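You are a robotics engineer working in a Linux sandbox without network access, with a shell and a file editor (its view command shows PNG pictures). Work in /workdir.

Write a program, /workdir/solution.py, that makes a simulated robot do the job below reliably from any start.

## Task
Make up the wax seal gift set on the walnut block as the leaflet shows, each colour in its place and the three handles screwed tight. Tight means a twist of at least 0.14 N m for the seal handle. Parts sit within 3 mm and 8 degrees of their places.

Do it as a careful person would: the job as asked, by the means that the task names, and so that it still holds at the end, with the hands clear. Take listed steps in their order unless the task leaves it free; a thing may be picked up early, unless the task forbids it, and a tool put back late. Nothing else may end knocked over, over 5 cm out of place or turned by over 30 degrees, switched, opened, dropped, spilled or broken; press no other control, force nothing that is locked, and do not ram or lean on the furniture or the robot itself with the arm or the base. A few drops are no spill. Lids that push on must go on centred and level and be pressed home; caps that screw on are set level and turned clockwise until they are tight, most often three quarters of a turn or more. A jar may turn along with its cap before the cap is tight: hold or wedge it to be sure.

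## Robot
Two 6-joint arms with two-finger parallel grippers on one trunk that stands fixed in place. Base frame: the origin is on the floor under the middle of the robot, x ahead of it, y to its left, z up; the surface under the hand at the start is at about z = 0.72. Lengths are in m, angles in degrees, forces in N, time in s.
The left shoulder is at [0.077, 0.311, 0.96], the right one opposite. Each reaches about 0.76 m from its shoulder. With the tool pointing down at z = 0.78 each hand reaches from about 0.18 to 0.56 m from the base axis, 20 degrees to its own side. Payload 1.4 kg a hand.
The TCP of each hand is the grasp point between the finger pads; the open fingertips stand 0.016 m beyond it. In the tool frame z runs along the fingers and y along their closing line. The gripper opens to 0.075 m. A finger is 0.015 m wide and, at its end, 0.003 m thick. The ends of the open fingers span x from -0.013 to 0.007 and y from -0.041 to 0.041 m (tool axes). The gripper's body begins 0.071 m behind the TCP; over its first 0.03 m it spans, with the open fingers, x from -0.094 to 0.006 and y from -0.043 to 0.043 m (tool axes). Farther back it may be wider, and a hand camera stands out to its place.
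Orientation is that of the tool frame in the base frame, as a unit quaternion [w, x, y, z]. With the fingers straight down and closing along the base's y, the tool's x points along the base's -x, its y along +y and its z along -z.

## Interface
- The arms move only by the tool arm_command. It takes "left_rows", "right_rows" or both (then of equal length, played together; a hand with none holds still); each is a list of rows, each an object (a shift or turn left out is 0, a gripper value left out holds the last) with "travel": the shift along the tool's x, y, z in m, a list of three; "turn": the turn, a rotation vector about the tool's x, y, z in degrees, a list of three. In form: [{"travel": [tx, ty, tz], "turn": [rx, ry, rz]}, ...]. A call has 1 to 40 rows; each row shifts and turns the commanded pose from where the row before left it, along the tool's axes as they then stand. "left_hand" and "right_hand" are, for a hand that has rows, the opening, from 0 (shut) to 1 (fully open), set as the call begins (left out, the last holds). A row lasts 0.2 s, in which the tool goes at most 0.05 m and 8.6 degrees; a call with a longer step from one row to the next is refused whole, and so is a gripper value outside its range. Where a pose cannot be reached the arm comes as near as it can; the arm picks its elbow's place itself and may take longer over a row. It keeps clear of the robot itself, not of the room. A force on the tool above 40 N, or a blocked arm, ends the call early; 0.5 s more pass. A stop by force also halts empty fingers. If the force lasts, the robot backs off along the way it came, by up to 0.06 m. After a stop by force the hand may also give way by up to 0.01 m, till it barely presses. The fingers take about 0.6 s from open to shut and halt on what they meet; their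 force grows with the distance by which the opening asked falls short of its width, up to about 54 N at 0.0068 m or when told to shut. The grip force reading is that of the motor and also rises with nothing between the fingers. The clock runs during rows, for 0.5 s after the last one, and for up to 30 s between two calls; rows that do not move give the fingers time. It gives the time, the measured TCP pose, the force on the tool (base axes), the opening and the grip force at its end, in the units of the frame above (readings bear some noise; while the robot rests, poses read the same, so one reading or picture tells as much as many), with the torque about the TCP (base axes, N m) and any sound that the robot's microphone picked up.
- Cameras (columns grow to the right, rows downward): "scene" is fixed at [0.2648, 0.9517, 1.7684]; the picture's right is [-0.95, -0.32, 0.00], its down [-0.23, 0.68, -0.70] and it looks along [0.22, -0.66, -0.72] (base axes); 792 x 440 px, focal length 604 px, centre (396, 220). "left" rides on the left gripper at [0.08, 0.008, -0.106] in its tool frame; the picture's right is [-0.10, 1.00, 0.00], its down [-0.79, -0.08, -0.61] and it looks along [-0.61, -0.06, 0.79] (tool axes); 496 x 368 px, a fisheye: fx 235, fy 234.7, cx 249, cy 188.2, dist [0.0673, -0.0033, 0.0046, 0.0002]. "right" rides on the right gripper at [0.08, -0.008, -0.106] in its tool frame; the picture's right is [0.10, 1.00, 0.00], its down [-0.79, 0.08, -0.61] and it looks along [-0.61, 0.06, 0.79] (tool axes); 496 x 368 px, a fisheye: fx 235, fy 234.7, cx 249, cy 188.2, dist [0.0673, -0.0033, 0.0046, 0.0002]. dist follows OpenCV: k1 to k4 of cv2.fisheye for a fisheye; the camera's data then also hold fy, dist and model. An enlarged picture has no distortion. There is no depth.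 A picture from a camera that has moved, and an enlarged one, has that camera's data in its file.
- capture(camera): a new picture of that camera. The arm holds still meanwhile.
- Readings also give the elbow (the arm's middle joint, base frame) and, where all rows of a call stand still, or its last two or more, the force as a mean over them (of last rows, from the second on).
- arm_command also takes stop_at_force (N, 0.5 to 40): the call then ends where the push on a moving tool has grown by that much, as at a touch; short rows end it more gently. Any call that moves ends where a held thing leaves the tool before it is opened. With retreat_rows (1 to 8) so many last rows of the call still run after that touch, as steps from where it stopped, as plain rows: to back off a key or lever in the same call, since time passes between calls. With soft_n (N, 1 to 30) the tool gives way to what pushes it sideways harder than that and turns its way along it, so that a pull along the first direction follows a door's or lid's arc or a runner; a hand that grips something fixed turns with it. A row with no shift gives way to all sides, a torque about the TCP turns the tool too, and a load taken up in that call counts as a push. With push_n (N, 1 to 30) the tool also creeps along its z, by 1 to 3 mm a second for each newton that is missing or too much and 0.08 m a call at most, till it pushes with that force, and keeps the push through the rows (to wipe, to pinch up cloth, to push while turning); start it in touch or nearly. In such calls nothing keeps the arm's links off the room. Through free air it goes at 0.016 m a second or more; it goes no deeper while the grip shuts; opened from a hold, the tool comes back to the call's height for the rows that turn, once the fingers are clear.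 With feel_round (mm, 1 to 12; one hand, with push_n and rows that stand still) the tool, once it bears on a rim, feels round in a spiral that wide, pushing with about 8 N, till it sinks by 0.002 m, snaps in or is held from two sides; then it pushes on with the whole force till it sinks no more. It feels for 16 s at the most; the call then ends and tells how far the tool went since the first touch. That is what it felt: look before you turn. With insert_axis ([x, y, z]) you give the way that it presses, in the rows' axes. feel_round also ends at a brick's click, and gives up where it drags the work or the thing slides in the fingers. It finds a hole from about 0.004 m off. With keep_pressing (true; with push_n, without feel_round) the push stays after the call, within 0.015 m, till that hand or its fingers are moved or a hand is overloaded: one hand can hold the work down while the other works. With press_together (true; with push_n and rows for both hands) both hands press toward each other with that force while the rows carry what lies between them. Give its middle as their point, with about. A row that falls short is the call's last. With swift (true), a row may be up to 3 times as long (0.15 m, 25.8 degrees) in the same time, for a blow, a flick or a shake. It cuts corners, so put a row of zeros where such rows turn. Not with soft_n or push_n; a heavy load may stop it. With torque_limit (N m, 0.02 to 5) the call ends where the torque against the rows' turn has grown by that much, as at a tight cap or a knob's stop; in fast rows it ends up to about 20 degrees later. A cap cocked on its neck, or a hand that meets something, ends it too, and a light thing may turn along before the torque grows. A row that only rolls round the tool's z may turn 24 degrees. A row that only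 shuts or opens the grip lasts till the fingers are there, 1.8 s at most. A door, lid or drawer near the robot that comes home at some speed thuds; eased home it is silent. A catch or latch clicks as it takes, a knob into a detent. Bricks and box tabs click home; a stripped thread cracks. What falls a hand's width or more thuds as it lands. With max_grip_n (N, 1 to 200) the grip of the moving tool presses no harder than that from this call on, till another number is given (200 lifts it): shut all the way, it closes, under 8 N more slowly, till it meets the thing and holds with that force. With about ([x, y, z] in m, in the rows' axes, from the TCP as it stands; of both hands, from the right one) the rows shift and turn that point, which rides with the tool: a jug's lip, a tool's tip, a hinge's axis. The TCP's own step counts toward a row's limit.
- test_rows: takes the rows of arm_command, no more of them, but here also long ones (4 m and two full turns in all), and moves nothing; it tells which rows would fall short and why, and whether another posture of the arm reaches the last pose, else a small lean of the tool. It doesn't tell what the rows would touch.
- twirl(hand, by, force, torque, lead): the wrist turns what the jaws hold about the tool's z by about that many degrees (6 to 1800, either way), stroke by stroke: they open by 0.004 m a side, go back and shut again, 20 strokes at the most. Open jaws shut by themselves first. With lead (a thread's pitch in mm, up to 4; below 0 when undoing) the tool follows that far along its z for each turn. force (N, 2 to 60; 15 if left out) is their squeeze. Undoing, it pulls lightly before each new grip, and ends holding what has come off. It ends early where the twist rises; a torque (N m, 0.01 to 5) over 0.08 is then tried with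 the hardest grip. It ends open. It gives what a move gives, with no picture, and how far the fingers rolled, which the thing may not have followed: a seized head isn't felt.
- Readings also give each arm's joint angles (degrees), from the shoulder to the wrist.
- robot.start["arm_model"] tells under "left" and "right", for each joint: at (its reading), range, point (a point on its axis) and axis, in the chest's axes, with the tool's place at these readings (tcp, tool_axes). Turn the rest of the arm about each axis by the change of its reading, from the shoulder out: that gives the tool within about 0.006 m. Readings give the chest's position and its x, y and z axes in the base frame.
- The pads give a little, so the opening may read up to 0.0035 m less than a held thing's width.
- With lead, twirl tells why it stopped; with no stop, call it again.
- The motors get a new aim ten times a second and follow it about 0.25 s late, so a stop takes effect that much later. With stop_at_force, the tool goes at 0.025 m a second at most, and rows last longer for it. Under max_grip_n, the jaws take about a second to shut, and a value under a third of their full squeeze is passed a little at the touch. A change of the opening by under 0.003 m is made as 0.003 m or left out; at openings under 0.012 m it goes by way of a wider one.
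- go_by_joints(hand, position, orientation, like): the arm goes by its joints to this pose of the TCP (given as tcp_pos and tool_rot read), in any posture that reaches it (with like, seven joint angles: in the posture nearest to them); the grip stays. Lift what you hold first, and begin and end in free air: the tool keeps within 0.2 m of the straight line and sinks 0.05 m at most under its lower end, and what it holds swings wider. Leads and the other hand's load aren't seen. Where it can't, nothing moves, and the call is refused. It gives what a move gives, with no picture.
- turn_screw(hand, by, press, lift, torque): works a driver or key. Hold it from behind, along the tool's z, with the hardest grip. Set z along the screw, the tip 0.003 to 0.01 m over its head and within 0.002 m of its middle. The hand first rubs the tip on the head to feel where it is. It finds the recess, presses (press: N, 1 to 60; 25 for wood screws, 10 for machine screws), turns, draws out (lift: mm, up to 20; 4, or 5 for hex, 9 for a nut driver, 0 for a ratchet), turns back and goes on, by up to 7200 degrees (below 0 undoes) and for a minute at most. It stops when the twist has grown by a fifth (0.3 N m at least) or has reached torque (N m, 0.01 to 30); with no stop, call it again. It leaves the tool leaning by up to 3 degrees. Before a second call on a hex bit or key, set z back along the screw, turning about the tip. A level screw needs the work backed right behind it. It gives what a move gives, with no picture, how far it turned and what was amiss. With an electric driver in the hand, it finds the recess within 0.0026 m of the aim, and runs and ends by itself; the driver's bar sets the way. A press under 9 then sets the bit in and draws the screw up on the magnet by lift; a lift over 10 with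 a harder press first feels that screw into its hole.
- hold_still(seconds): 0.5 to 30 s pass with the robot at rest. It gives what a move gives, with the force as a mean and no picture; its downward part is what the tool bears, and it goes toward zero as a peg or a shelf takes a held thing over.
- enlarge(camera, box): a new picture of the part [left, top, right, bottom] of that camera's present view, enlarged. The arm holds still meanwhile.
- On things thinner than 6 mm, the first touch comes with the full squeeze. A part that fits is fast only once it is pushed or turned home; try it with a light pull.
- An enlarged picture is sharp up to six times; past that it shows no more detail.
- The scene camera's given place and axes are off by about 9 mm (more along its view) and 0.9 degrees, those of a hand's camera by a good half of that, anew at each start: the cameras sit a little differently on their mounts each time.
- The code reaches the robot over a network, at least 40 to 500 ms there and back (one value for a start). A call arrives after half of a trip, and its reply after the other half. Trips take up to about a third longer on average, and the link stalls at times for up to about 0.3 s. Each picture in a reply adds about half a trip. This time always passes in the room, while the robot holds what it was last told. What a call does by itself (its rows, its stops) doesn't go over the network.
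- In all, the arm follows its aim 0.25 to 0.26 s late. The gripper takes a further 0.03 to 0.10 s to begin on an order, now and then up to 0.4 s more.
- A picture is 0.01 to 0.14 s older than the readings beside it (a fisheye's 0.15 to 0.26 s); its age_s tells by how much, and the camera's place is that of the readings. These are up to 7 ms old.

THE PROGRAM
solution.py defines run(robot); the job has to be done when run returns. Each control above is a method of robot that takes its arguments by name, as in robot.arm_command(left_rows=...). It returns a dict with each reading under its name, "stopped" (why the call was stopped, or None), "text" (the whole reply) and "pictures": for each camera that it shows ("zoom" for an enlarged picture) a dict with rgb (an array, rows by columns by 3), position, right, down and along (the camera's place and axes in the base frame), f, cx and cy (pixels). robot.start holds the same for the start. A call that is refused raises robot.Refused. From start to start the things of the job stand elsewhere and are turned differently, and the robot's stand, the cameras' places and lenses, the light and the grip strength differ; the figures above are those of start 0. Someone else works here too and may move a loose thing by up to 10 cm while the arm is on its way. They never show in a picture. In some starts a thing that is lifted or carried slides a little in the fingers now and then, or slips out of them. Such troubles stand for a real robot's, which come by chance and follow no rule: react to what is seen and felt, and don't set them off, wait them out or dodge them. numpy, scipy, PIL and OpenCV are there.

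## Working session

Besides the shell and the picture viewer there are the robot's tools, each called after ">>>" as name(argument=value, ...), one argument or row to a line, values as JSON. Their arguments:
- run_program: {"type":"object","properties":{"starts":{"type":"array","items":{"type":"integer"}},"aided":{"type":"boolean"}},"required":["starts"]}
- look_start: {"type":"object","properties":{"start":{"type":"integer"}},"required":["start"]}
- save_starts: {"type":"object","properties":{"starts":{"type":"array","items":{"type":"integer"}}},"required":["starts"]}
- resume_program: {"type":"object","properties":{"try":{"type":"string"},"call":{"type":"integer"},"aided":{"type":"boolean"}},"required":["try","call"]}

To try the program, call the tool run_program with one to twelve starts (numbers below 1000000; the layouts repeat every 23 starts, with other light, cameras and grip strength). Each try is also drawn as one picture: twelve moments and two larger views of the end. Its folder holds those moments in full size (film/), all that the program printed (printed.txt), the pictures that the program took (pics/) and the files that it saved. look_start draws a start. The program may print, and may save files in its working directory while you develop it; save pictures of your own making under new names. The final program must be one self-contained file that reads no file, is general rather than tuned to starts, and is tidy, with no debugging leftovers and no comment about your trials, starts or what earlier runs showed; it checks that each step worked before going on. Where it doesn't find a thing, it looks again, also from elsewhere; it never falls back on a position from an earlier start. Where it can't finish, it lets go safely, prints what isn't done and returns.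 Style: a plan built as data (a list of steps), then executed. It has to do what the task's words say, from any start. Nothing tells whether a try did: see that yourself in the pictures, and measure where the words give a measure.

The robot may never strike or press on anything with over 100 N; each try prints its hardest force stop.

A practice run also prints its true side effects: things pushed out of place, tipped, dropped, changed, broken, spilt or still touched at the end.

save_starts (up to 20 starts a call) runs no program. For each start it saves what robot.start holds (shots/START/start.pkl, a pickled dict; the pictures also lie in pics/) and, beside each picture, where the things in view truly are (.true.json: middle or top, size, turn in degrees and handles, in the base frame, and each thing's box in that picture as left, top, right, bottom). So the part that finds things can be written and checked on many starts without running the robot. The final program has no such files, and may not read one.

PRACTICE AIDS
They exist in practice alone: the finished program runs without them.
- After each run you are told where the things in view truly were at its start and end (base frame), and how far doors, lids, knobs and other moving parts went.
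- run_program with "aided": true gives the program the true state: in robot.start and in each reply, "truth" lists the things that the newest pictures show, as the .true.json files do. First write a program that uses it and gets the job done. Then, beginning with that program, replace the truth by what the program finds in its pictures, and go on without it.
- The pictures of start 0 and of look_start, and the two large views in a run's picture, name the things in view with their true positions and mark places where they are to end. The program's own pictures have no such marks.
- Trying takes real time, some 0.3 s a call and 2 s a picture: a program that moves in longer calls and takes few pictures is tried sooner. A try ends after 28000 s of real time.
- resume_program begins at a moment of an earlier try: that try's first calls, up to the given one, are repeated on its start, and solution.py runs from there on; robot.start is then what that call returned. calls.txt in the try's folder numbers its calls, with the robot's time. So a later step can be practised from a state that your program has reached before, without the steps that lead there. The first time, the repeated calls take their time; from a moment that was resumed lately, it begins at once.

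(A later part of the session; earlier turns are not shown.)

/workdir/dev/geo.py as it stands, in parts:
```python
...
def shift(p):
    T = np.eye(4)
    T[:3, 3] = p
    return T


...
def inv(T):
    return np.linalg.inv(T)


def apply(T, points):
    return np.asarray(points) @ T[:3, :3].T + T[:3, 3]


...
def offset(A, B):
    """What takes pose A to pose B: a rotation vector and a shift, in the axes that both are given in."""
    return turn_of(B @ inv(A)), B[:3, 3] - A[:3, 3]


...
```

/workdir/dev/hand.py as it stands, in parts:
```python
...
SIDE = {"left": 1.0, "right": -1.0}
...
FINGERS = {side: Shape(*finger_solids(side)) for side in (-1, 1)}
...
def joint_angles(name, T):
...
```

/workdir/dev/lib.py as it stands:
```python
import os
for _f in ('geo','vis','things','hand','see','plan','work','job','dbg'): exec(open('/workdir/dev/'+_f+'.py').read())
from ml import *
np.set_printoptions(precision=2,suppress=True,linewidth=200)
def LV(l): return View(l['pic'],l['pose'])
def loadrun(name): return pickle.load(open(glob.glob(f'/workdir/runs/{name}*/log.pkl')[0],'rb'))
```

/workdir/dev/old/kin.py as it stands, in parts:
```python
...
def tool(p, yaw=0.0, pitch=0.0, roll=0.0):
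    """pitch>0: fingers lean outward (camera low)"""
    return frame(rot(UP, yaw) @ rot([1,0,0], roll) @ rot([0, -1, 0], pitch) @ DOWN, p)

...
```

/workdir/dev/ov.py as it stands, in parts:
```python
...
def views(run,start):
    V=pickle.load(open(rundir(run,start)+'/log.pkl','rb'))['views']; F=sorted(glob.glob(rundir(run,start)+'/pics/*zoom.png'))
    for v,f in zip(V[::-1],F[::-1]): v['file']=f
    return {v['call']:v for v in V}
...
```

>>> run_program(
  starts=[0,1,5],
  aided=true,
)

```text
start 0: the program ran to its end; ended at 678 s after 384 calls; force stops 2, the hardest at 55 N; side effects: ss blue is still touched; picture: runs/020_start0/film.png
truly, at the start (base frame, m): square seal die middle [0.613, -0.254, 0.741], turned 72.0 degrees; hexagonal seal die middle [0.413, -0.155, 0.741], turned 159.0 degrees; triangular seal die middle [0.627, -0.07, 0.741], turned -99.0 degrees; sealing wax stick middle [0.577, 0.241, 0.736], turned 92.0 degrees; sealing wax stick middle [0.608, 0.33, 0.736], turned 32.0 degrees; sealing wax stick middle [0.516, 0.423, 0.726], turned -143.0 degrees; sealing wax stick middle [0.456, 0.225, 0.736], turned -112.0 degrees; tea light middle [0.399, 0.154, 0.737], turned -70.0 degrees; seal handle middle [0.459, -0.295, 0.741], turned -10.0 degrees; seal handle middle [0.646, -0.311, 0.736], turned 4.0 degrees; seal handle middle [0.503, -0.213, 0.743], turned -177.0 degrees; walnut gift block middle [0.515, 0.025, 0.738], turned -90.0 degrees; seal set kit board middle [0.515, 0.025, 0.732], turned -90.0 degrees
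truly, at the end (base frame, m): square seal die middle [0.613, -0.254, 0.741], turned 72.0 degrees; hexagonal seal die middle [0.413, -0.155, 0.741], turned 159.0 degrees; triangular seal die middle [0.627, -0.07, 0.741], turned -99.0 degrees; sealing wax stick middle [0.514, 0.13, 0.748], turned 90.0 degrees; sealing wax stick middle [0.515, 0.1, 0.748], turned 90.0 degrees; sealing wax stick middle [0.342, -0.008, 0.728], turned -93.0 degrees; sealing wax stick middle [0.456, 0.225, 0.736], turned -112.0 degrees; tea light middle [0.399, 0.154, 0.737], turned -70.0 degrees; seal handle middle [0.459, -0.295, 0.741], turned -10.0 degrees; seal handle middle [0.646, -0.31, 0.736], turned 59.0 degrees; seal handle middle [0.497, -0.2, 0.741], turned 104.0 degrees; walnut gift block middle [0.515, 0.025, 0.738], turned -90.0 degrees; seal set kit board middle [0.515, 0.025, 0.732], turned -90.0 degrees; round stamp middle [0.46, -0.67, 0.736], turned -90.0 degrees; folded blue t-shirt middle [0.29, -0.747, 0.751], turned -89.0 degrees; folded blue t-shirt middle [0.294, -0.754, 0.73], turned -91.0 degrees
green stick in slot 2: the green stick does not go in
green stick in slot 2: the green stick does not go in
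blue stick in slot 3: the left arm was stopped: stopped in row 4 (left hand): the force on the tool passed its limit at 55 N (the readings are from after the stop); the commanded pose is now the measured one
dev limit on setbacks

start 1: the program ran to its end; ended at 652 s after 378 calls; force stops 0; side effects: none; picture: runs/020_start1/film.png
truly, at the start (base frame, m): square seal die middle [0.631, -0.363, 0.732], turned 136.0 degrees; hexagonal seal die middle [0.61, -0.279, 0.741], turned 50.0 degrees; triangular seal die middle [0.489, -0.151, 0.741], turned 179.0 degrees; sealing wax stick middle [0.498, 0.31, 0.736], turned -87.0 degrees; sealing wax stick middle [0.562, 0.378, 0.736], turned -173.0 degrees; sealing wax stick middle [0.442, 0.223, 0.736], turned -170.0 degrees; sealing wax stick middle [0.378, 0.399, 0.727], turned -4.0 degrees; tea light middle [0.546, 0.237, 0.737], turned 45.0 degrees; seal handle middle [0.389, -0.137, 0.738], turned 148.0 degrees; seal handle middle [0.377, -0.281, 0.734], turned -155.0 degrees; seal handle middle [0.499, -0.348, 0.738], turned -130.0 degrees; folded blue t-shirt middle [0.29, -0.747, 0.751], turned -89.0 degrees; round stamp middle [0.46, -0.67, 0.736], turned -90.0 degrees; walnut gift block middle [0.515, 0.025, 0.738], turned -90.0 degrees; seal set kit board middle [0.515, 0.025, 0.732], turned -90.0 degrees; folded blue t-shirt middle [0.294, -0.754, 0.73], turned -91.0 degrees
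truly, at the end (base frame, m): square seal die middle [0.552, -0.015, 0.753], turned 180.0 degrees; hexagonal seal die middle [0.551, -0.075, 0.753], turned 89.0 degrees; triangular seal die middle [0.488, -0.017, 0.757], turned -90.0 degrees; sealing wax stick middle [0.503, 0.13, 0.752], turned -90.0 degrees; sealing wax stick middle [0.514, 0.099, 0.748], turned 90.0 degrees; sealing wax stick middle [0.516, 0.07, 0.748], turned -90.0 degrees; sealing wax stick middle [0.511, 0.04, 0.752], turned -91.0 degrees; tea light middle [0.479, -0.072, 0.749], turned -24.0 degrees; seal handle middle [0.39, -0.137, 0.738], turned 148.0 degrees; seal handle middle [0.377, -0.282, 0.734], turned -155.0 degrees; seal handle middle [0.499, -0.348, 0.738], turned -132.0 degrees; walnut gift block middle [0.515, 0.025, 0.738], turned -90.0 degrees; seal set kit board middle [0.515, 0.025, 0.732], turned -90.0 degrees
red stick in slot 1: the red stick does not go in
purple stick in slot 4: the purple stick does not go in
purple stick in slot 4: the purple stick has not stayed in its place
dev limit on setbacks

start 5: the program crashed; ended at 153 s after 71 calls; force stops 0; side effects: none; picture: runs/020_start5/film.png
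truly, at the start (base frame, m): square seal die middle [0.628, -0.286, 0.741], turned -38.0 degrees; hexagonal seal die middle [0.614, -0.364, 0.741], turned -111.0 degrees; triangular seal die middle [0.509, -0.332, 0.741], turned 164.0 degrees; sealing wax stick middle [0.46, 0.315, 0.727], turned -84.0 degrees; sealing wax stick middle [0.594, 0.301, 0.735], turned -53.0 degrees; sealing wax stick middle [0.426, 0.079, 0.736], turned -87.0 degrees; sealing wax stick middle [0.492, 0.213, 0.736], turned -29.0 degrees; tea light middle [0.376, 0.186, 0.728], turned -57.0 degrees; seal handle middle [0.602, -0.296, 0.741], turned -161.0 degrees; seal handle middle [0.389, -0.306, 0.738], turned 119.0 degrees; seal handle middle [0.464, -0.417, 0.741], turned -104.0 degrees; folded blue t-shirt middle [0.29, -0.847, 0.751], turned -89.0 degrees; round stamp middle [0.46, -0.77, 0.736], turned -90.0 degrees; folded blue t-shirt middle [0.294, -0.854, 0.73], turned -91.0 degrees; embossing roller carrier plate middle [0.66, 0.715, 0.865], slid to 0.0 (shut 0.0, open 0.25)
truly, at the end (base frame, m): square seal die middle [0.628, -0.286, 0.741], turned -38.0 degrees; hexagonal seal die middle [0.614, -0.364, 0.741], turned -111.0 degrees; triangular seal die middle [0.509, -0.332, 0.741], turned 164.0 degrees; sealing wax stick middle [0.311, -0.006, 0.726], turned -107.0 degrees; sealing wax stick middle [0.594, 0.301, 0.735], turned -53.0 degrees; sealing wax stick middle [0.426, 0.079, 0.736], turned -87.0 degrees; sealing wax stick middle [0.492, 0.213, 0.736], turned -29.0 degrees; tea light middle [0.376, 0.186, 0.728], turned -57.0 degrees; seal handle middle [0.602, -0.296, 0.741], turned -161.0 degrees; seal handle middle [0.389, -0.306, 0.738], turned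 119.0 degrees; seal handle middle [0.464, -0.417, 0.741], turned -104.0 degrees; walnut gift block middle [0.515, -0.075, 0.738], turned -90.0 degrees; seal set kit board middle [0.515, -0.075, 0.732], turned -90.0 degrees; round stamp middle [0.46, -0.77, 0.736], turned -90.0 degrees
truly, parts that move: embossing roller carrier plate slides from 0 (shut) to 250 (open) mm: 0 at the start, 0 to 0 on the way, 0 at the end
red stick in slot 1: the red stick does not go in
Traceback (most recent call last):
  File "solution.py", line 1527, in attempt
    step.action(bench, *step.arguments)
    ~~~~~~~~~~~^^^^^^^^^^^^^^^^^^^^^^^^
  File "solution.py", line 1419, in lay
    self.put(name, seat_of(pocket), POCKET_DEPTH)
    ~~~~~~~~^^^^^^^^^^^^^^^^^^^^^^^^^^^^^^^^^^^^^
  File "solution.py", line 1409, in put
    goal = self.insert(hand, goal, depth)
  File "solution.py", line 1404, in insert
    raise Setback(f"the {hand.load.part.name} does not go in")
<run_path>.Setback: the red stick does not go in

During handling of the above exception, another exception occurred:

Traceback (most recent call last):
  File "solution.py", line 1637, in run
    try: _run(Recorder(robot))
         ~~~~^^^^^^^^^^^^^^^^^
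  File "solution.py", line 1538, in run
    attempt(bench, step, (Setback, robot.Refused))
    ~~~~~~~^^^^^^^^^^^^^^^^^^^^^^^^^^^^^^^^^^^^^^^
  File "solution.py", line 1634, in attempt
    return _attempt(bench, step, *a, **k)
  File "solution.py", line 1531, in attempt
    bench.recover()
    ~~~~~~~~~~~~~^^
  File "solution.py", line 1574, in g
    r = f(self, *a, **k)
  File "solution.py", line 1432, in recover
    self.set_down(hand, T)
    ~~~~~~~~~~~~~^^^^^^^^^
  File "solution.py", line 1365, in set_down
    self.travel(hand, shift(Z * 0.035) @ T @ hand.load.hold)
    ~~~~~~~~~~~^^^^^^^^^^^^^^^^^^^^^^^^^^^^^^^^^^^^^^^^^^^^^
  File "solution.py", line 1147, in travel
    self.fly(hand, T, opening)
    ~~~~~~~~^^^^^^^^^^^^^^^^^^
  File "solution.py", line 1153, in fly
    hand.follow(min(paths, key=lambda path: obstacles.risk(hand, path, max(opening or 0, hand.width))), opening)
    ~~~~~~~~~~~^^^^^^^^^^^^^^^^^^^^^^^^^^^^^^^^^^^^^^^^^^^^^^^^^^^^^^^^^^^^^^^^^^^^^^^^^^^^^^^^^^^^^^^^^^^^^^^^^
  File "solution.py", line 653, in follow
    raise Setback(f"the {self.load.part.name} has slipped out of the fingers")
<run_path>.Setback: the red stick has slipped out of the fingers
```

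```bash
cd /workdir/runs; sed -n '/STEP 2/,/STEP 4/p' 020_start0/trace.txt | cut -c1-200 | head -90
```

```text
 27   84 STEP 2 red stick in slot 1 cpu 36
 30   98    loc q0.56 [-0.9  0.5  0.2] [-2.1 -3.1 -1. ]
 30   98    see red stick 0.61 [ 63 215 -11] t2
 30   98  take left cost 0.7 w13 open27 lean14 roll-1 skew0 room48
 32  101    loc q0.51 [-0.5 -0.5 -0.3] [ 1.1 -0.7 -0.9]
 32  101    see red stick 0.80 [ 63 211 -11] t1; green sti 0.50 [ 96 300 -12] t96
 32  101  take left cost -0.8 w13 open27 lean15 roll-0 skew0 room49
 34  103    fit red stick q0.86 at [ 64.6 211.3 -19.1] t0.5 moved [ 0.1 -0.3  0.2] [ 1.4 -0.3 -0.5] true-est [-3.  5. -0.] t0
 37  109   shut w12.0 g19.0 F [3.7, -1.4, 3.3]
 39  110    loc q0.50 [ 0.2 -0.2  0.1] [ 2.6  2.3 -3.7]
 39  110    fit red stick q0.88 at [ 67.1 213.6  16.1] t1.3 moved [0.4 0.3 0.1] [-2.   0.2 -3. ] true-est [-6.  3.  3.] t1
 39  110  put True [  0.  105.   -6.8] r[0. 0. 0.]
 41  114    loc q0.72 [ 1.1 -0.4 -0.3] [-2.2  4.1  0.8]
 41  114    fit red stick q0.85 at [ -3.5 107.9  29.5] t1.6 moved [0.4 0.1 0.1] [-0.1  0.   0.2] true-est [-2.  0.  3.] t1
 43  116    loc q0.67 [ 0.1 -0.  -0.2] [ 0.4 -0.5  1.1]
 43  116    fit red stick q0.86 at [  1.4 106.1  10.5] t0.2 moved [-0.2  0.1 -0.6] [-0.3 -0.4  0.3] true-est [-2. -0.  2.] t1
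 45  118    loc q0.69 [ 0.  -0.1  0.1] [ 0.3  0.6 -0.3]
 45  118    fit red stick q0.79 at [ -0.1 106.2   2.7] t0.4 moved [-0.5  0.1 -0.1] [-0.4 -0.   0.5] true-est [-2.  1.  2.] t1
 47  122    loc q0.67 [-0.1  0.2  0.2] [0.8 1.9 0.5]
 47  122    fit red stick q0.83 at [ -1.5 105.6  -3.7] t2.2 moved [1.  2.1 0.1] [-2.4  0.5  3.1] true-est [ 0. -1. -1.] t1
 49  124    loc q0.71 [ 0.1  0.1 -0.1] [-0.6 -0.7 -1.6]
 49  124    fit red stick q0.81 at [ -1.8 106.3   2. ] t0.6 moved [ 0.2 -0.2  0.5] [ 0.5  0.3 -0.5] true-est [-0. -0. -0.] t1
 51  126    loc q0.66 [ 0.1 -0.   0.1] [-0.1  0.7 -0.3]
 51  126    fit red stick q0.83 at [  1.  105.2   3.5] t0.1 moved [-0.1  0.2 -0.2] [-0.  -0.  -0.1] true-est [-0. -0. -1.] t2
 53  129    loc q0.67 [-0.  -0.1 -0. ] [ 0.5 -0.5  1.2]
 53  129    fit red stick q0.72 at [ -0.8 105.1  -3.8] t0.5 moved [-0.3  0.7  0.3] [-1.4  0.2  1.3] true-est [ 2. -0. -2.] t2
 55  131    loc q0.66 [ 0.1  0.1 -0.1] [-0.3 -0.2 -1.7]
 55  131    fit red stick q0.82 at [  2.  104.6   2.3] t0.8 moved [ 0.  -0.6 -0.1] [ 1.4 -0.1 -1.3] true-est [ 0. -1. -1.] t2
 57  133    loc q0.66 [-0.  -0.1  0.1] [0.3 0.1 1. ]
 57  133    fit red stick q0.81 at [  2.  105.2   4.8] t0.7 moved [-0.2 -0.5  0.1] [ 0.9 -0.2 -1. ] true-est [-1. -0.  1.] t2
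 59  136    loc q0.68 [-0.1  0.   0.1] [0.5 0.9 0.7]
 59  136    fit red stick q0.83 at [ -1.6 105.   -4.8] t0.6 moved [ 0.3  0.6 -0.7] [-1.4 -0.1  1.5] true-est [ 1.  0. -1.] t1
 62  140    loc q0.64 [ 0.1 -0.  -0.1] [-1.1 -0.8 -1.3]
 62  140    fit red stick q0.77 at [ -1.5 105.2  -5.7] t1.6 moved [ 0.5  1.6 -0.4] [-1.3  0.1  1.1] true-est [ 0. -0. -2.] t0
 62  140  sits red stick True
 62  140 STEP 3 green stick in slot 2 cpu 44
 64  144    loc q0.59 [-0.8  0.3  1.1] [-1.1 -2.5 -0.2]
 64  144    see green sti 0.69 [ 94 311 -11] t2
 64  144  take left cost 1.0 w13 open27 lean30 roll2 skew0 room38
 66  149    loc q0.43 [-1.5 -0.6 -0.8] [-2.7 -6.6  4.4]
 66  149    see tea light 0.16 [264 239 -12] t28; tea light 0.21 [262 193 -12] t29
 68  155    loc q0.59 [ 0.3 -0.  -0.3] [0.1 1.2 0.2]
 68  155    see green sti 0.73 [ 91 305  -9] t4; tea light 0.22 [271 424 -13] t26; tea light 0.22 [260 141 -20] t0; tea light 0.22 [264 202 -12] t28; tea light 0.23 [258 112 -20] t0; tea light 0.34 [2
 68  155  take left cost 1.2 w13 open27 lean34 roll-2 skew0 room46
 70  161    loc q0.53 [ 0.2 -0.2  0.1] [-0.2  0.1  0.4]
 70  161    see green sti 0.28 [ 75 333  -8] t6; tea light 0.25 [246  67 -15] t17
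 72  167    loc q0.61 [-0.5  0.1 -0.1] [-0.5 -2.2 -0.3]
 72  167    see green sti 0.70 [ 92 305  -9] t3
 72  167  take left cost 3.4 w13 open22 lean14 roll-13 skew12 room48
 74  172    loc q0.52 [1.3 0.3 0.8] [-2.   4.   1.1]
 74  172    see green sti 0.68 [ 93 302 -11] t1; tea light 0.19 [259 258  -9] t44
 74  172  take left cost 1.9 w13 open22 lean13 roll-13 skew12 room41
 76  175    fit green stick q0.71 at [ 91.1 302.2 -16.7] t1.0 moved [-0.9  0.  -0.2] [-1.8  0.2  2.2] true-est [ 2.  3. -3.] t0
 80  181   shut w12.6 g16.6 F [3.8, -0.2, 3.0]
 82  182    loc q0.65 [ 0.2 -0.1  0.2] [0.  0.1 0.3]
 82  182    fit green stick q0.61 at [ 84.5 302.5  25.5] t12.4 moved [ 1.   0.3 -0.3] [-1.6  1.8  0.8] true-est [ 1.  2. -4.] t12
 82  182  put True [ 0.  75.  -6.8] r[  0.   0. 180.]
 84  188    loc q0.65 [ 1.5  0.2 -0.4] [ 5.4  5.5 -1.2]
 84  188    fit green stick q0.85 at [ 5.1 80.6 25.9] t1.2 moved [-0.3  0.3 -0. ] [-0.2 -0.1  0. ] true-est [-2.  1.  4.] t2
 86  190    loc q0.64 [ 0.1 -0.   0.2] [1.7 1.9 0.4]
 86  190    fit green stick q0.87 at [ 0.9 76.8  7.2] t1.0 moved [ 0.4  0.6 -0.1] [-0.8  0.1  1.2] true-est [-2.  0.  2.] t1
 88  193    loc q0.64 [-0.1 -0.1 -0. ] [ 0.6 -0.4  0. ]
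 88  193    fit green stick q0.88 at [ 0.2 74.6  3.6] t0.5 moved [-0.2 -0.3  0.2] [ 0.2 -0.  -0.2] true-est [-2.  0.  2.] t1
 90  196    loc q0.62 [-0.   0.1 -0. ] [-0.1 -0.3  0.7]
 90  196    fit green stick q0.88 at [ 1. 74. -2.] t0.8 moved [-0.2  0.8 -0.1] [-1.1  0.2  1.3] true-est [-1. -0.  0.] t1
 92  198    loc q0.64 [0.  0.1 0.1] [-0.4  0.3 -0.9]
 92  198    fit green stick q0.86 at [-0.5 75.3  1.9] t0.8 moved [ 0.7 -0.1  0.1] [ 0.4  0.  -0.3] true-est [-2. -0.  2.] t1
 94  200    loc q0.64 [-0.  -0.  -0.3] [-0.4 -0.5 -0.4]
 94  200    fit green stick q0.88 at [-0.7 74.6  2.8] t0.5 moved [-0.7 -0.2  0. ] [ 0.2 -0.1 -0.3] true-est [-1.  0.  2.] t0
 96  204    loc q0.61 [-0.2  0.  -0. ] [ 0.5 -0.   1.3]
 96  204    fit green stick q0.88 at [ 0.4 74.3 -2.9] t0.3 moved [0.2 0.4 0. ] [-0.8  0.1  0.8] true-est [-0. -0.  0.] t0
 98  206    loc q0.65 [ 0.2 -0.1  0.1] [ 0.1  0.7 -0.8]
 98  206    fit green stick q0.84 at [ 1.  74.7  4.3] t0.5 moved [-0.6 -0.4 -0. ] [ 0.7 -0.2 -0.6] true-est [-1.  0.  1.] t0
100  208    loc q0.65 [-0.1 -0.1  0.1] [ 0.3 -0.1  0.5]
100  208    fit green stick q0.89 at [ 0.5 75.4  4. ] t0.5 moved [ 0.7 -0.1  0.1] [0.  0.1 0. ] true-est [-1.  1.  2.] t0
102  211    loc q0.65 [ 0.1  0.2 -0.3] [-0.3 -0.7  0.9]
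102  211    fit green stick q0.87 at [-1.  75.2 -2.2] t0.9 moved [ 0.1  0.8 -0. ] [-1.3  0.1  1.4] true-est [-0. -0. -0.] t0
104  213    loc q0.70 [-0. -0.  0.] [-0.9 -1.  -1.4]
104  213    fit green stick q0.90 at [-2.3 74.9  1. ] t1.7 moved [-0.3  1.   0. ] [0.1 0.  0.6] true-est [ 0.  0. -0.] t1
106  215    loc q0.65 [ 0.1 -0.1  0. ] [ 0.8  1.3 -0.4]
106  215    fit green stick q0.90 at [ 0.2 75.9  2.8] t0.2 moved [ 0.3 -0.1  0. ] [ 0.1  0.  -0.1] true-est [-0.  0. -0.] t1
108  218    loc q0.64 [-0.3 -0.1 -0. ] [0.3 0.3 1.5]
108  218    fit green stick q0.88 at [ 1.6 74.9 -1.2] t1.4 moved [-0.2 -0.9 -0. ] [-0.3 -0.  -0.4] true-est [-0.  0. -0.] t2
108  218 SETBACK the green stick does not go in
108  218 RECOVER
109  221  put False [-193.2  -21.   -27.5] r[  0.   0. 180.]
111  226    loc q0.39 [ 1.1  0.9 -1.4] [-4.   3.3  8.3]
113  230   ! left F [-0.1  0.5 18.4]  
114  231   ! left F [ 1.3  1.6 17.3]  
117  237    loc q0.42 [0.5 0.1 1.5] [ 9.   3.2 -4.8]
```

```bash
cd /workdir/dev; python3 ov.py 20 0 47,88,90,102,66,70 3 480; cat > c36.py <<'E'
from ov import *
V=views(20,0)
for c in (41,43,45,47,49,51,53,55,57,59,86,88,90,92,94,96,98,100,102):
    r=V[c]; tool=r['pose']@inv(r['mount']); t=[t for t in r['truth'] if 'stick' in t['name'] and abs(t['centre'][0]-.515)<.02 and abs(t['centre'][1]-(.13 if c<80 else .1))<.012][0]
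    tips=apply(tool,FINGERS[1].corners)[:,2].min()
    print(c,'read',r['reading'][:3,3]*1000,'true',tool[:3,3]*1000,'tips %.1f'%(tips*1000),t['centre'],t['yaw'],t['tilt'],t['foot_top_z'],r['joints'])
E
python3 c36.py
```

```text
41 read [ -1.07 102.59  58.6 ] true [ -4.53 107.23  56.99] tips 40.2 [0.509, 0.133, 0.788] 89.0 1 [0.78, 0.796] [22.7, 46.6, 0.0, 77.8, 37.2, 98.9, 18.9]
43 read [  3.93 102.18  38.3 ] true [  0.87 106.27  37.74] tips 21.0 [0.514, 0.131, 0.768] 90.0 1 [0.76, 0.777] [22.0, 49.5, 0.0, 77.4, 34.6, 97.7, 19.3]
45 read [  2.43 101.89  30.2 ] true [ -0.29 106.56  29.35] tips 12.6 [0.513, 0.132, 0.76] 90.0 1 [0.752, 0.768] [22.1, 49.9, 0.0, 78.8, 32.7, 97.7, 19.6]
47 read [ 2.92 98.79 20.2 ] true [  0.99 105.38  19.88] tips 3.1 [0.514, 0.13, 0.751] 90.0 1 [0.742, 0.759] [22.4, 51.3, 0.0, 78.6, 31.6, 97.8, 20.1]
49 read [ 2.12 99.99 28.  ] true [ -0.43 105.93  26.11] tips 9.3 [0.513, 0.131, 0.757] 90.0 1 [0.749, 0.765] [22.5, 48.8, 0.0, 81.5, 29.4, 98.2, 20.2]
51 read [ 4.92 98.18 29.9 ] true [  2.23 104.87  27.73] tips 10.9 [0.516, 0.13, 0.758] 90.0 2 [0.75, 0.767] [22.5, 48.8, 0.0, 81.3, 29.1, 98.0, 19.6]
53 read [ 3.92 98.48 20.1 ] true [  1.77 104.72  19.15] tips 2.3 [0.516, 0.13, 0.75] 90.0 2 [0.741, 0.758] [22.5, 49.6, 0.0, 82.4, 27.0, 98.0, 19.6]
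55 read [ 5.32 98.28 29.2 ] true [  2.85 104.37  26.58] tips 9.8 [0.517, 0.129, 0.757] 89.0 2 [0.748, 0.766] [22.5, 48.4, 0.0, 82.5, 27.4, 98.0, 19.3]
57 read [ 4.22 98.78 31.6 ] true [  2.06 104.96  30.01] tips 13.2 [0.516, 0.13, 0.761] 90.0 2 [0.752, 0.769] [22.6, 48.4, 0.0, 81.6, 28.9, 98.2, 19.4]
59 read [ 1.82 97.59 19.9 ] true [  0.15 104.71  18.97] tips 2.2 [0.514, 0.13, 0.75] 89.0 1 [0.741, 0.758] [22.8, 49.8, 0.0, 81.8, 28.0, 98.4, 19.4]
86 read [-17.44  68.82  25.8 ] true [-19.44  76.46  28.69] tips 12.6 [0.514, 0.102, 0.765] 90.0 1 [0.756, 0.773] [24.7, 64.0, 0.0, 52.0, 59.2, 93.1, 22.9]
88 read [-19.14  67.43  22.1 ] true [-20.58  74.67  25.  ] tips 8.8 [0.513, 0.1, 0.761] 90.0 1 [0.753, 0.769] [24.7, 62.8, 0.0, 55.4, 56.2, 92.4, 22.9]
90 read [-17.14  67.02  14.5 ] true [-18.65  73.93  18.07] tips 1.9 [0.515, 0.099, 0.754] 90.0 1 [0.746, 0.762] [24.7, 63.9, 0.0, 55.0, 55.3, 92.4, 22.9]
92 read [-18.64  67.83  19.6 ] true [-20.5   75.01  22.24] tips 6.1 [0.513, 0.1, 0.759] 90.0 1 [0.751, 0.767] [25.0, 63.3, 0.0, 54.8, 56.4, 93.2, 22.8]
94 read [-18.74  67.93  21.1 ] true [-21.04  74.6   23.3 ] tips 7.1 [0.513, 0.1, 0.76] 90.0 0 [0.752, 0.767] [24.8, 62.3, 0.0, 56.6, 55.1, 92.9, 22.8]
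96 read [-17.34  67.52  13.3 ] true [-19.19  74.19  16.82] tips 0.6 [0.515, 0.099, 0.753] 90.0 0 [0.746, 0.761] [24.9, 63.5, 0.0, 55.9, 54.6, 93.0, 22.8]
98 read [-17.44  67.32  22.  ] true [-19.22  74.67  24.7 ] tips 8.5 [0.515, 0.1, 0.761] 90.0 0 [0.754, 0.769] [24.9, 63.0, 0.0, 54.9, 56.2, 93.2, 22.8]
100 read [-18.24  67.93  21.2 ] true [-19.77  75.18  24.39] tips 8.2 [0.514, 0.101, 0.761] 90.0 0 [0.753, 0.769] [25.0, 63.0, 0.0, 55.0, 56.3, 93.4, 22.8]
102 read [-18.04  68.33  12.8 ] true [-19.88  74.86  16.89] tips 0.7 [0.514, 0.1, 0.753] 90.0 0 [0.746, 0.761] [24.9, 63.7, 0.0, 55.7, 55.0, 93.3, 22.9]
```

View /tmp/m.png

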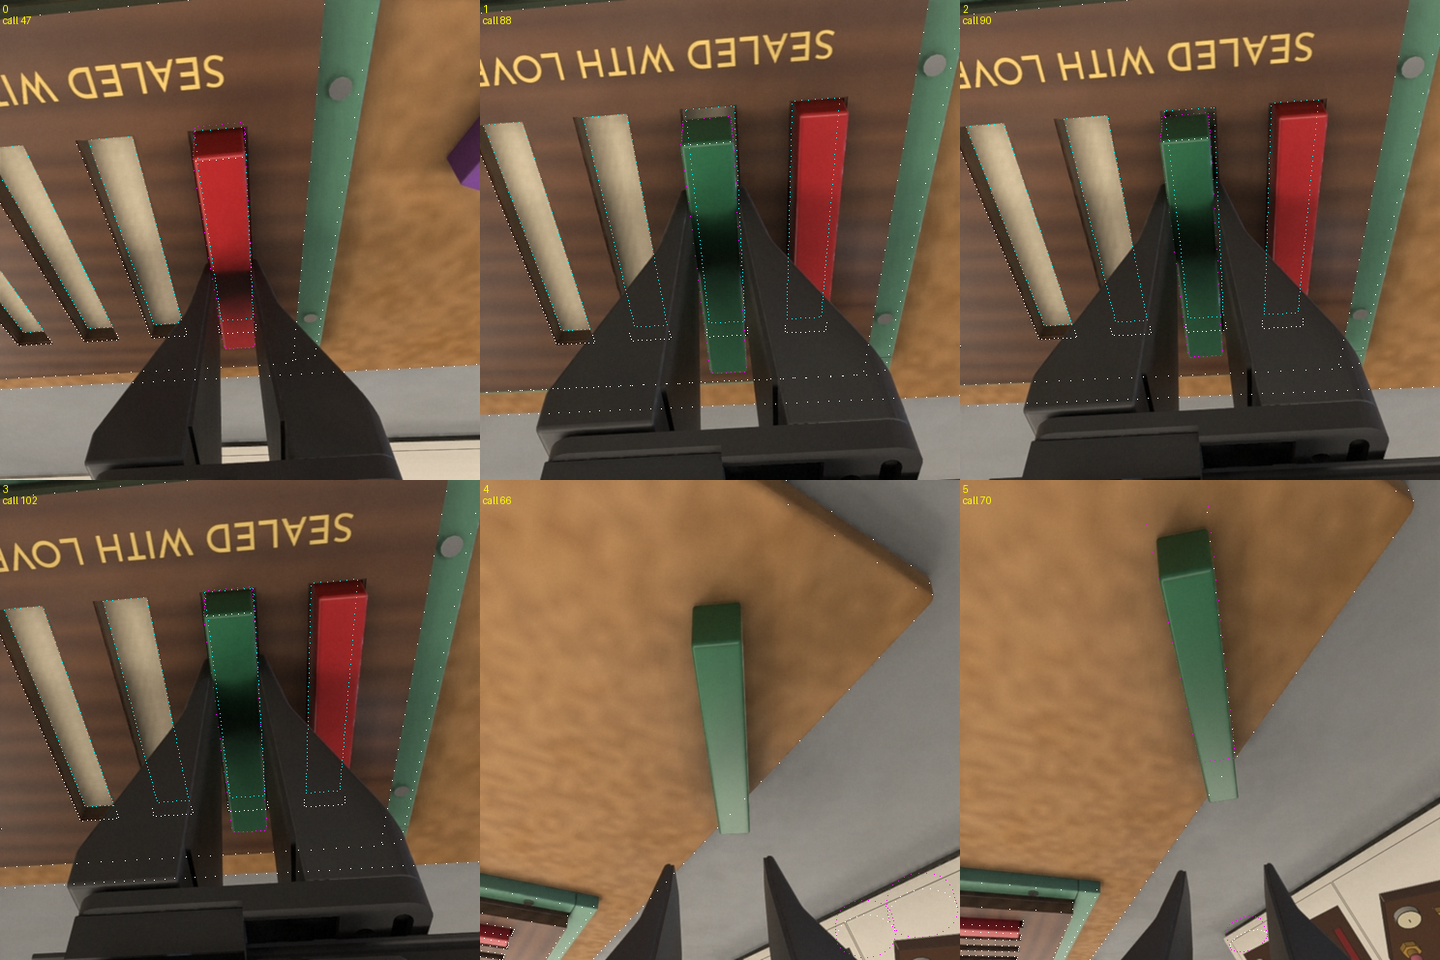

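```bash
cd /workdir/runs; sed -n '/STEP 4/,$p' 020_start0/trace.txt | sed 's/; tea light 0\.[12].*//' | cut -c1-170 | head -120 | grep -v "   loc q0.[5-9]"
```

```text
309  543 STEP 4 blue stick in slot 3 cpu 112
311  548    see blue stic 0.44 [ -4 397 -19] t88
311  548  take left cost 13.5 w15 open29 lean12 roll-2 skew0 room61
313  553    see blue stic 0.79 [  5 399 -21] t88
313  553  take left cost 12.0 w15 open29 lean14 roll-2 skew0 room63
315  556    fit blue stick q0.89 at [  3.7 392.  -22.4] t87.7 moved [0.1 0.2 0.4] [ 0.3  0.8 -1.4] true-est [-4. -1.  0.] t90
319  563   shut w14.3 g15.8 F [-0.4, -0.5, 0.7]
321  564    fit blue stick q0.88 at [  8.1 391.8  20.5] t87.1 moved [ 0.2 -0.2 -0.5] [ 1.4 -0.2 -1.4] true-est [-10.   1.  -2.] t90
321  564  put False [-196.9  -21.7  -21.8] r[21.9 26.1 97.4]
322  572   ! left F [-0.4 -0.2  0.6]  left hand out of reach, approached as far as the arm can: row 25 (row 25: the arm would meet the robot's body; short by 0.017 m and 
323  572    loc q0.42 [ 4.6  2.2 -0.3] [ 4.2  9.7 -7. ]
324  573   ! left F [-0.7  0.2  1.2]  left hand out of reach, approached as far as the arm can: row 1 (row 1: the arm would meet the robot's body; short by 0.02 m and 2.0
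325  574   ! left F [-0.2  0.1  1. ]  left hand out of reach, approached as far as the arm can: row 1 (row 1: the arm would meet the robot's body; short by 0.004 m and 0.
329  582    loc q0.42 [0.9 0.3 2.2] [-2.9  2.5 10.3]
329  582    see blue stic 0.69 [-171    5  -20] t5
329  582  take left cost 0.7 w13 open27 lean16 roll-5 skew0 room57
331  586    see blue stic 0.63 [-172   -6  -20] t91
331  586  take left cost 12.6 w15 open29 lean17 roll1 skew0 room51
333  590    fit blue stick q0.66 at [-177.7  -13.5  -17.6] t91.8 moved [-1.5  0.5  0.6] [ 1.4 -3.9  2.2] true-est [ 1. 16. -3.] t0
336  595   ! left F [-4.6  5.4 30.8]  
337  601   ! left F [-4.6  6.4 30.5]  
337  601   shut w12.6 g17.4 F [-4.6, 6.4, 30.5]
339  602    loc q0.30 [-0.9 -0.7  0.5] [-1.8  1.  -2.5]
339  602    fit blue stick q0.80 at [-179.4    2.9   16.6] t4.7 moved [ 7.2  4.1 -0.8] [-5.5 10.5  0.7] true-est [  6.   6. -13.] t1
339  602  put False [-193.2  -21.   -27.5] r[  0.   0. 180.]
340  607   ! left F [0.4 0.1 0.6]  left hand out of reach, approached as far as the arm can: row 15 (row 15: the arm would meet the robot's body; short by 0.003 m and 4.0
341  607    loc q0.35 [-1.1  0.2 -0.4] [-7.2 -6.   0.6]
342  609   ! left F [-6.7  4.2 21.1]  
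343  610   ! left F [-5.2  4.1 14.4] stopped in row 4 (left hand): the force on the tool passed its limit at 55 N (the readings are from after the stop); the commanded po
343  610 SETBACK the left arm was stopped: stopped in row 4 (left hand): the force on the tool passed its limit at 55 N (the readings are from after the stop); the comman
343  610 RECOVER
344  612  put False [-193.2  -21.   -27.5] r[  0.   0. 180.]
346  615    loc q0.30 [-0.5 -0.2 -0.8] [ 0.2  4.5 -3. ]
348  618   ! left F [-8.1  5.7 32. ]  
349  620   ! left F [-9.4  8.4 35.1]  
352  626    loc q0.47 [-0.2 -3.  -0.2] [16.8  3.4 -4.1]
352  626    see blue stic 0.76 [-180  -15  -20] t1
352  626  take left cost 0.7 w13 open27 lean14 roll1 skew0 room66
354  630    see blue stic 0.54 [-182  -18  -18] t88
354  630  take left cost 12.0 w15 open29 lean19 roll2 skew0 room61
356  634    fit blue stick q0.60 at [-181.3  -12.   -11.3] t88.3 moved [ 0.3  0.9 -0. ] [ 0.1 -1.6  7.2] true-est [  2.   5. -10.] t0
359  638   ! left F [-2.1  1.3 14.3]  
360  641   ! left F [-2.8  1.  16. ]  
360  641   shut w12.6 g17.3 F [-2.8, 1.0, 16.0]
362  643    loc q0.31 [-0.6 -2.7 -0.8] [  3.8   7.6 -13.2]
362  643    fit blue stick q0.83 at [-187.    -7.5   14.1] t1.3 moved [ 0.8  6.7 -0.4] [-9.   1.   4.4] true-est [ 6. -5. -7.] t1
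362  643  put False [-193.2  -21.   -27.5] r[0. 0. 0.]
364  645    loc q0.35 [-0.   1.4  0. ] [ 1.9 -0.4  1.8]
366  649   ! left F [-4.1  3.1 20.4]  
367  650   ! left F [-5.5  5.9 23. ]  
370  656    loc q0.47 [-0.5 -1.6  0.7] [ 8.  -2.4  1.4]
370  656    see blue stic 0.66 [-189  -22  -21] t1
370  656  take left cost 0.7 w13 open27 lean15 roll1 skew0 room68
372  660    see blue stic 0.56 [-191  -20  -19] t89
372  660  take left cost 12.0 w15 open29 lean19 roll1 skew0 room64
374  664    fit blue stick q0.64 at [-191.6  -12.6   -9.1] t89.5 moved [ 0.2  1.6 -0. ] [-0.7 -0.3  9.7] true-est [  5.  -2. -12.] t0
377  668   ! left F [-1.7  0.7 11.9]  
378  671   ! left F [-1.7 -0.5 13.2]  
378  671   shut w12.6 g16.7 F [-1.7, -0.5, 13.2]
380  672    loc q0.32 [ 0.2 -1.1  0.2] [-6.   6.6 -1.6]
380  672    fit blue stick q0.82 at [-205.1  -12.    29.2] t2.2 moved [0.2 5.7 0.2] [-7.7  0.   4.7] true-est [ 18. -10. -20.] t0
380  672  put False [-193.2  -21.   -27.5] r[0. 0. 0.]
382  674    loc q0.39 [0.3 1.4 0.7] [-1.2  3.7  0.6]
383  676   ! left F [-5.8  3.4 22.9]  
384  678   ! left F [-1.7  0.1 16.6] stopped in row 5 (left hand): the force on the tool passed its limit at 47 N (the readings are from after the stop); the commanded po
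384  678 SETBACK the left arm was stopped: stopped in row 5 (left hand): the force on the tool passed its limit at 47 N (the readings are from after the stop); the comman
384  678 END cpu 131
```

```bash
cd /workdir/dev; cat > c37.py <<'E'
from ov import *
for st in (0,1):
  V=views(20,st); B=shift([.515,.025,.748])
  for hand in SIDE:
    last=None
    for c,r in V.items():
        if r['hand']!=hand or r.get('loc',0)<.55: continue
        read=inv(r['base'])@r['reading']; true=B@r['pose']@inv(r['mount'])
        q=joint_angles(hand,read)
        if last is not None and abs(q-last).max()<8: continue
        last=q; e=offset(read,true)
        print(st,hand[0],'%3d'%c,'q%.2f'%r['loc'],' '.join('%4.0f'%v for v in q),'| d',' '.join('%5.1f'%v for v in joint_angles(hand,true)-q),'| p',' '.join('%5.1f'%v for v in e[1]*1000),'| r',' '.join('%5.1f'%v for v in e[0]))
E
python3 c37.py
```

```text
0 l  12 q0.66  -16   35   66   55    2    1 | d   1.4   3.0  -4.3   4.9  -2.7  -0.7 | p  -3.3   4.6  -6.4 | r  -1.7   4.3   1.0
0 l  14 q0.66   11   35   67   54    0    2 | d   0.9   4.6  -7.0   6.5  -2.7  -1.6 | p  -0.5  -1.7  -5.6 | r  -3.8   3.4   1.3
0 l  16 q0.55   21    1  106   63    2    2 | d   1.0   4.5  -3.6   3.4  -3.6  -1.2 | p   4.3  -5.6  -4.3 | r  -5.0   2.7   1.6
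0 l  30 q0.56   -8   64   43   58    1    2 | d   1.1  15.1 -30.5  19.9  -2.5  -1.4 | p  -2.7   2.5  -2.3 | r  -2.0   5.6   2.0
0 l  41 q0.72  -23   47   78   37    9  -19 | d   1.9   3.0  -4.6   5.4  -2.9  -0.4 | p  -1.4   8.2  -6.1 | r  -1.3   4.5   1.5
0 l  53 q0.67  -22   50   82   27    8  -19 | d   2.0   2.9  -4.9   5.8  -2.7  -0.4 | p  -0.1   9.8  -5.5 | r  -1.1   4.5   1.5
0 l  64 q0.59    1   66   37   57    1    0 | d   1.3  12.3 -26.6  15.8  -1.4  -1.8 | p  -1.5   7.2  -6.9 | r  -2.0   4.8   2.6
0 l  68 q0.59    3   57   58   41    2    3 | d   1.1   4.8  -9.6   9.2  -2.5  -1.5 | p  -4.0   1.8  -2.3 | r  -3.1   4.2   1.5
0 l  72 q0.61    5   60   49   51    2    2 | d   1.0   6.3 -12.3  10.4  -2.8  -1.4 | p  -4.7  -0.4  -2.2 | r  -3.5   4.1   1.5
0 l  82 q0.65   -2   59   60   46    8   58 | d   1.0   4.0  -8.7   9.1  -1.8  -2.0 | p  -6.7   3.7  -0.8 | r  -2.0   4.3   2.6
0 l  84 q0.65  -24   65   46   65    4  -22 | d   1.8   5.3  -9.4   8.0  -2.3  -0.5 | p  -1.7   9.4  -2.0 | r  -0.6   4.5   2.2
0 l  88 q0.64  -25   63   55   56    2  -23 | d   2.0   4.3  -7.6   7.1  -2.3  -0.5 | p   0.5  10.9  -1.6 | r  -0.6   4.4   2.4
0 l 201 q0.67  -25   50   73   38    6  -23 | d   2.0   3.2  -5.2   5.9  -2.6  -0.4 | p   0.1  10.6  -5.2 | r  -0.8   4.6   1.7
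0 l 205 q0.64  -26   51   78   30   10  -23 | d   2.2   3.1  -4.9   5.8  -3.0  -0.2 | p   0.4  11.5  -7.0 | r  -0.9   4.7   1.5
0 l 290 q0.57  -53   33  111   19   15  -46 | d   3.6   1.6  -8.6  16.9  -6.7  -1.6 | p  -7.3  15.5  17.1 | r   3.1  11.3   3.8
0 l 300 q0.61  -26   44   87   25    7  -22 | d   2.2   2.7  -4.1   5.2  -2.8  -0.2 | p   0.4  10.8  -6.9 | r  -0.9   4.5   1.3
0 l 311 q0.64   14   54   61   55   -0    0 | d   0.2   7.3 -11.8   9.7  -1.4  -2.1 | p  -0.1  -4.1  -7.4 | r  -2.9   4.6   2.1
0 l 313 q0.56   14   45   84   35   -3   28 | d  -0.4   4.3  -7.7   7.5  -0.2  -2.2 | p   2.6  -4.4  -2.5 | r  -1.7   3.9   1.7
0 l 372 q0.57  -52   34  106   25   15  -49 | d   3.3  -0.8  -3.3  10.6  -6.3   0.7 | p -10.1  19.3  14.3 | r   1.3   9.0   1.5
0 r  25 q0.56   -7   41   57   65   -1    3 | d   0.0  -4.1   5.9  -4.7   0.2  -3.7 | p  -2.4  -1.9   5.9 | r  -1.3  -2.7   3.6
0 r  27 q0.62   19   37   68   53    0    4 | d   0.8  -3.4   5.2  -4.9  -0.3  -3.4 | p  -1.7   2.8   3.9 | r  -0.6  -3.4   3.8
1 l  12 q0.62  -13   41   57   64   -0    1 | d  -0.4  -3.3   5.3  -4.0   0.2   1.3 | p  -2.8  -1.4   2.8 | r   0.1  -2.2  -1.6
1 l  14 q0.65   12   41   57   64    1   -1 | d   0.2  -3.6   5.6  -4.2  -0.7   1.8 | p  -3.0   0.7   2.9 | r   0.4  -2.1  -1.7
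1 l  16 q0.58   22   -1  110   63    1   -1 | d   0.7  -2.7   1.4  -0.9  -0.9   2.4 | p  -3.3   1.0   5.1 | r   0.3  -2.2  -1.8
1 l  32 q0.65    2   33  109   12    0   -3 | d  -0.1  -2.1   2.6  -2.2  -0.3   1.6 | p  -2.8  -0.7   5.5 | r   0.5  -1.7  -1.6
1 l  39 q0.63    2   43   89   34   -1   -3 | d   0.0  -2.2   2.9  -2.4  -0.2   1.5 | p  -2.2   0.6   4.5 | r   0.2  -1.7  -1.4
1 l  41 q0.72  -20   54   68   46    4  -21 | d  -0.4  -2.0   3.5  -3.3   0.1   1.4 | p  -1.3  -1.7   1.5 | r  -0.2  -1.7  -1.7
1 l  76 q0.61  -14   41   58   62    2   -1 | d  -0.4  -3.0   5.0  -3.9   0.2   1.3 | p  -2.3  -1.0   1.8 | r   0.1  -2.0  -1.6
1 l  78 q0.67   12   42   55   65    1   -1 | d   0.3  -3.4   5.7  -4.4  -0.6   1.8 | p  -2.2   1.7   2.0 | r   0.5  -2.2  -1.6
1 l  80 q0.59   22   -1  110   63    0   -0 | d   0.7  -2.6   1.4  -0.9  -0.9   2.4 | p  -3.4   1.3   4.3 | r   0.3  -2.1  -1.8
1 l 106 q0.69  -22   42   89   31    8  -23 | d  -0.3  -1.5   2.5  -2.6   0.3   1.4 | p  -0.8  -0.4   2.2 | r   0.2  -1.7  -1.6
1 l 108 q0.64  -23   43   94   23    8  -23 | d  -0.3  -1.3   2.1  -2.2   0.3   1.5 | p  -0.8  -0.1   2.6 | r   0.3  -1.5  -1.6
1 l 116 q0.66  -23   41  100   14   10  -23 | d  -0.6  -1.2   2.1  -2.3   0.4   1.5 | p  -2.1  -2.0   2.4 | r   0.5  -1.5  -1.8
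1 l 129 q0.67    9   60   50   56    1   -2 | d   0.2  -3.2   5.4  -4.1  -0.5   1.7 | p  -1.3   1.2   3.2 | r   0.3  -1.8  -1.6
1 l 131 q0.67    8   61   54   64   14  -90 | d   0.1  -2.9   4.9  -4.0  -0.5   1.8 | p  -1.4  -0.5   3.3 | r  -0.2  -1.6  -1.6
1 l 138 q0.68    8   68   41   73   17  -90 | d   0.1  -3.9   6.9  -4.8  -0.8   1.7 | p  -2.3  -2.4   2.7 | r  -0.7  -1.4  -1.6
1 l 140 q0.66  -24   56   62   50    7  -25 | d  -0.3  -2.3   4.2  -3.8   0.3   1.3 | p  -1.2  -0.7   1.0 | r  -0.1  -1.8  -1.6
1 l 162 q0.57  -30   45   86   22   15  -28 | d  -0.4  -1.3   2.4  -2.6   0.3   1.5 | p  -1.6  -0.7   2.1 | r   0.3  -1.5  -1.5
1 l 291 q0.57   -7   40   95   18   -3    6 | d  -1.1  -0.0   2.0  -4.8   1.3   0.3 | p   6.1  -6.3  -3.3 | r   0.9  -3.0  -0.7
1 r  25 q0.57   -8   35   67   57    2    1 | d   0.6  -0.1  -0.4   1.0  -1.2  -1.2 | p  -2.4   0.6   1.8 | r  -1.5   0.7   1.2
1 r  27 q0.60   18   45   52   63    1    1 | d   0.8  -0.2   0.3   0.2  -1.8  -1.5 | p  -2.0   0.1  -0.1 | r  -2.2  -0.4   1.6
1 r  89 q0.58   -8   36   66   57    2    1 | d   0.6  -0.4   0.4   0.3  -1.3  -1.2 | p  -2.7   0.8   1.0 | r  -1.6   0.5   1.3
1 r  91 q0.60   18   44   52   63    1    1 | d   1.0  -0.2   0.6  -0.1  -1.9  -1.4 | p  -2.4   1.5  -1.0 | r  -2.2  -0.4   1.6
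1 r 312 q0.57   -7   63   47   47    2    2 | d   1.1  -0.5   0.7  -0.1  -2.1  -1.0 | p  -1.4   3.9   0.6 | r  -2.3   0.4   1.1
1 r 314 q0.62   -6   59   61   30   -3    9 | d   0.8   0.2  -0.6   1.2  -2.0  -1.2 | p  -2.2   1.7  -0.1 | r  -2.2   1.1   0.9
1 r 324 q0.69   30   54   68   26   -0    1 | d   0.7   0.1   0.2   0.2  -2.0  -1.8 | p  -1.8  -0.9  -2.3 | r  -2.5  -0.9   1.3
1 r 337 q0.56    4   54   69   31  -13   28 | d   0.5   0.4  -0.9   1.2  -1.3  -1.4 | p  -1.9  -0.2  -0.1 | r  -1.9   1.0   1.2
1 r 347 q0.56   25   47   80   21   -5   11 | d   0.4  -0.1   1.2  -1.5  -0.8  -2.7 | p  -0.7  -1.4  -3.6 | r  -1.8  -1.0   2.2
```

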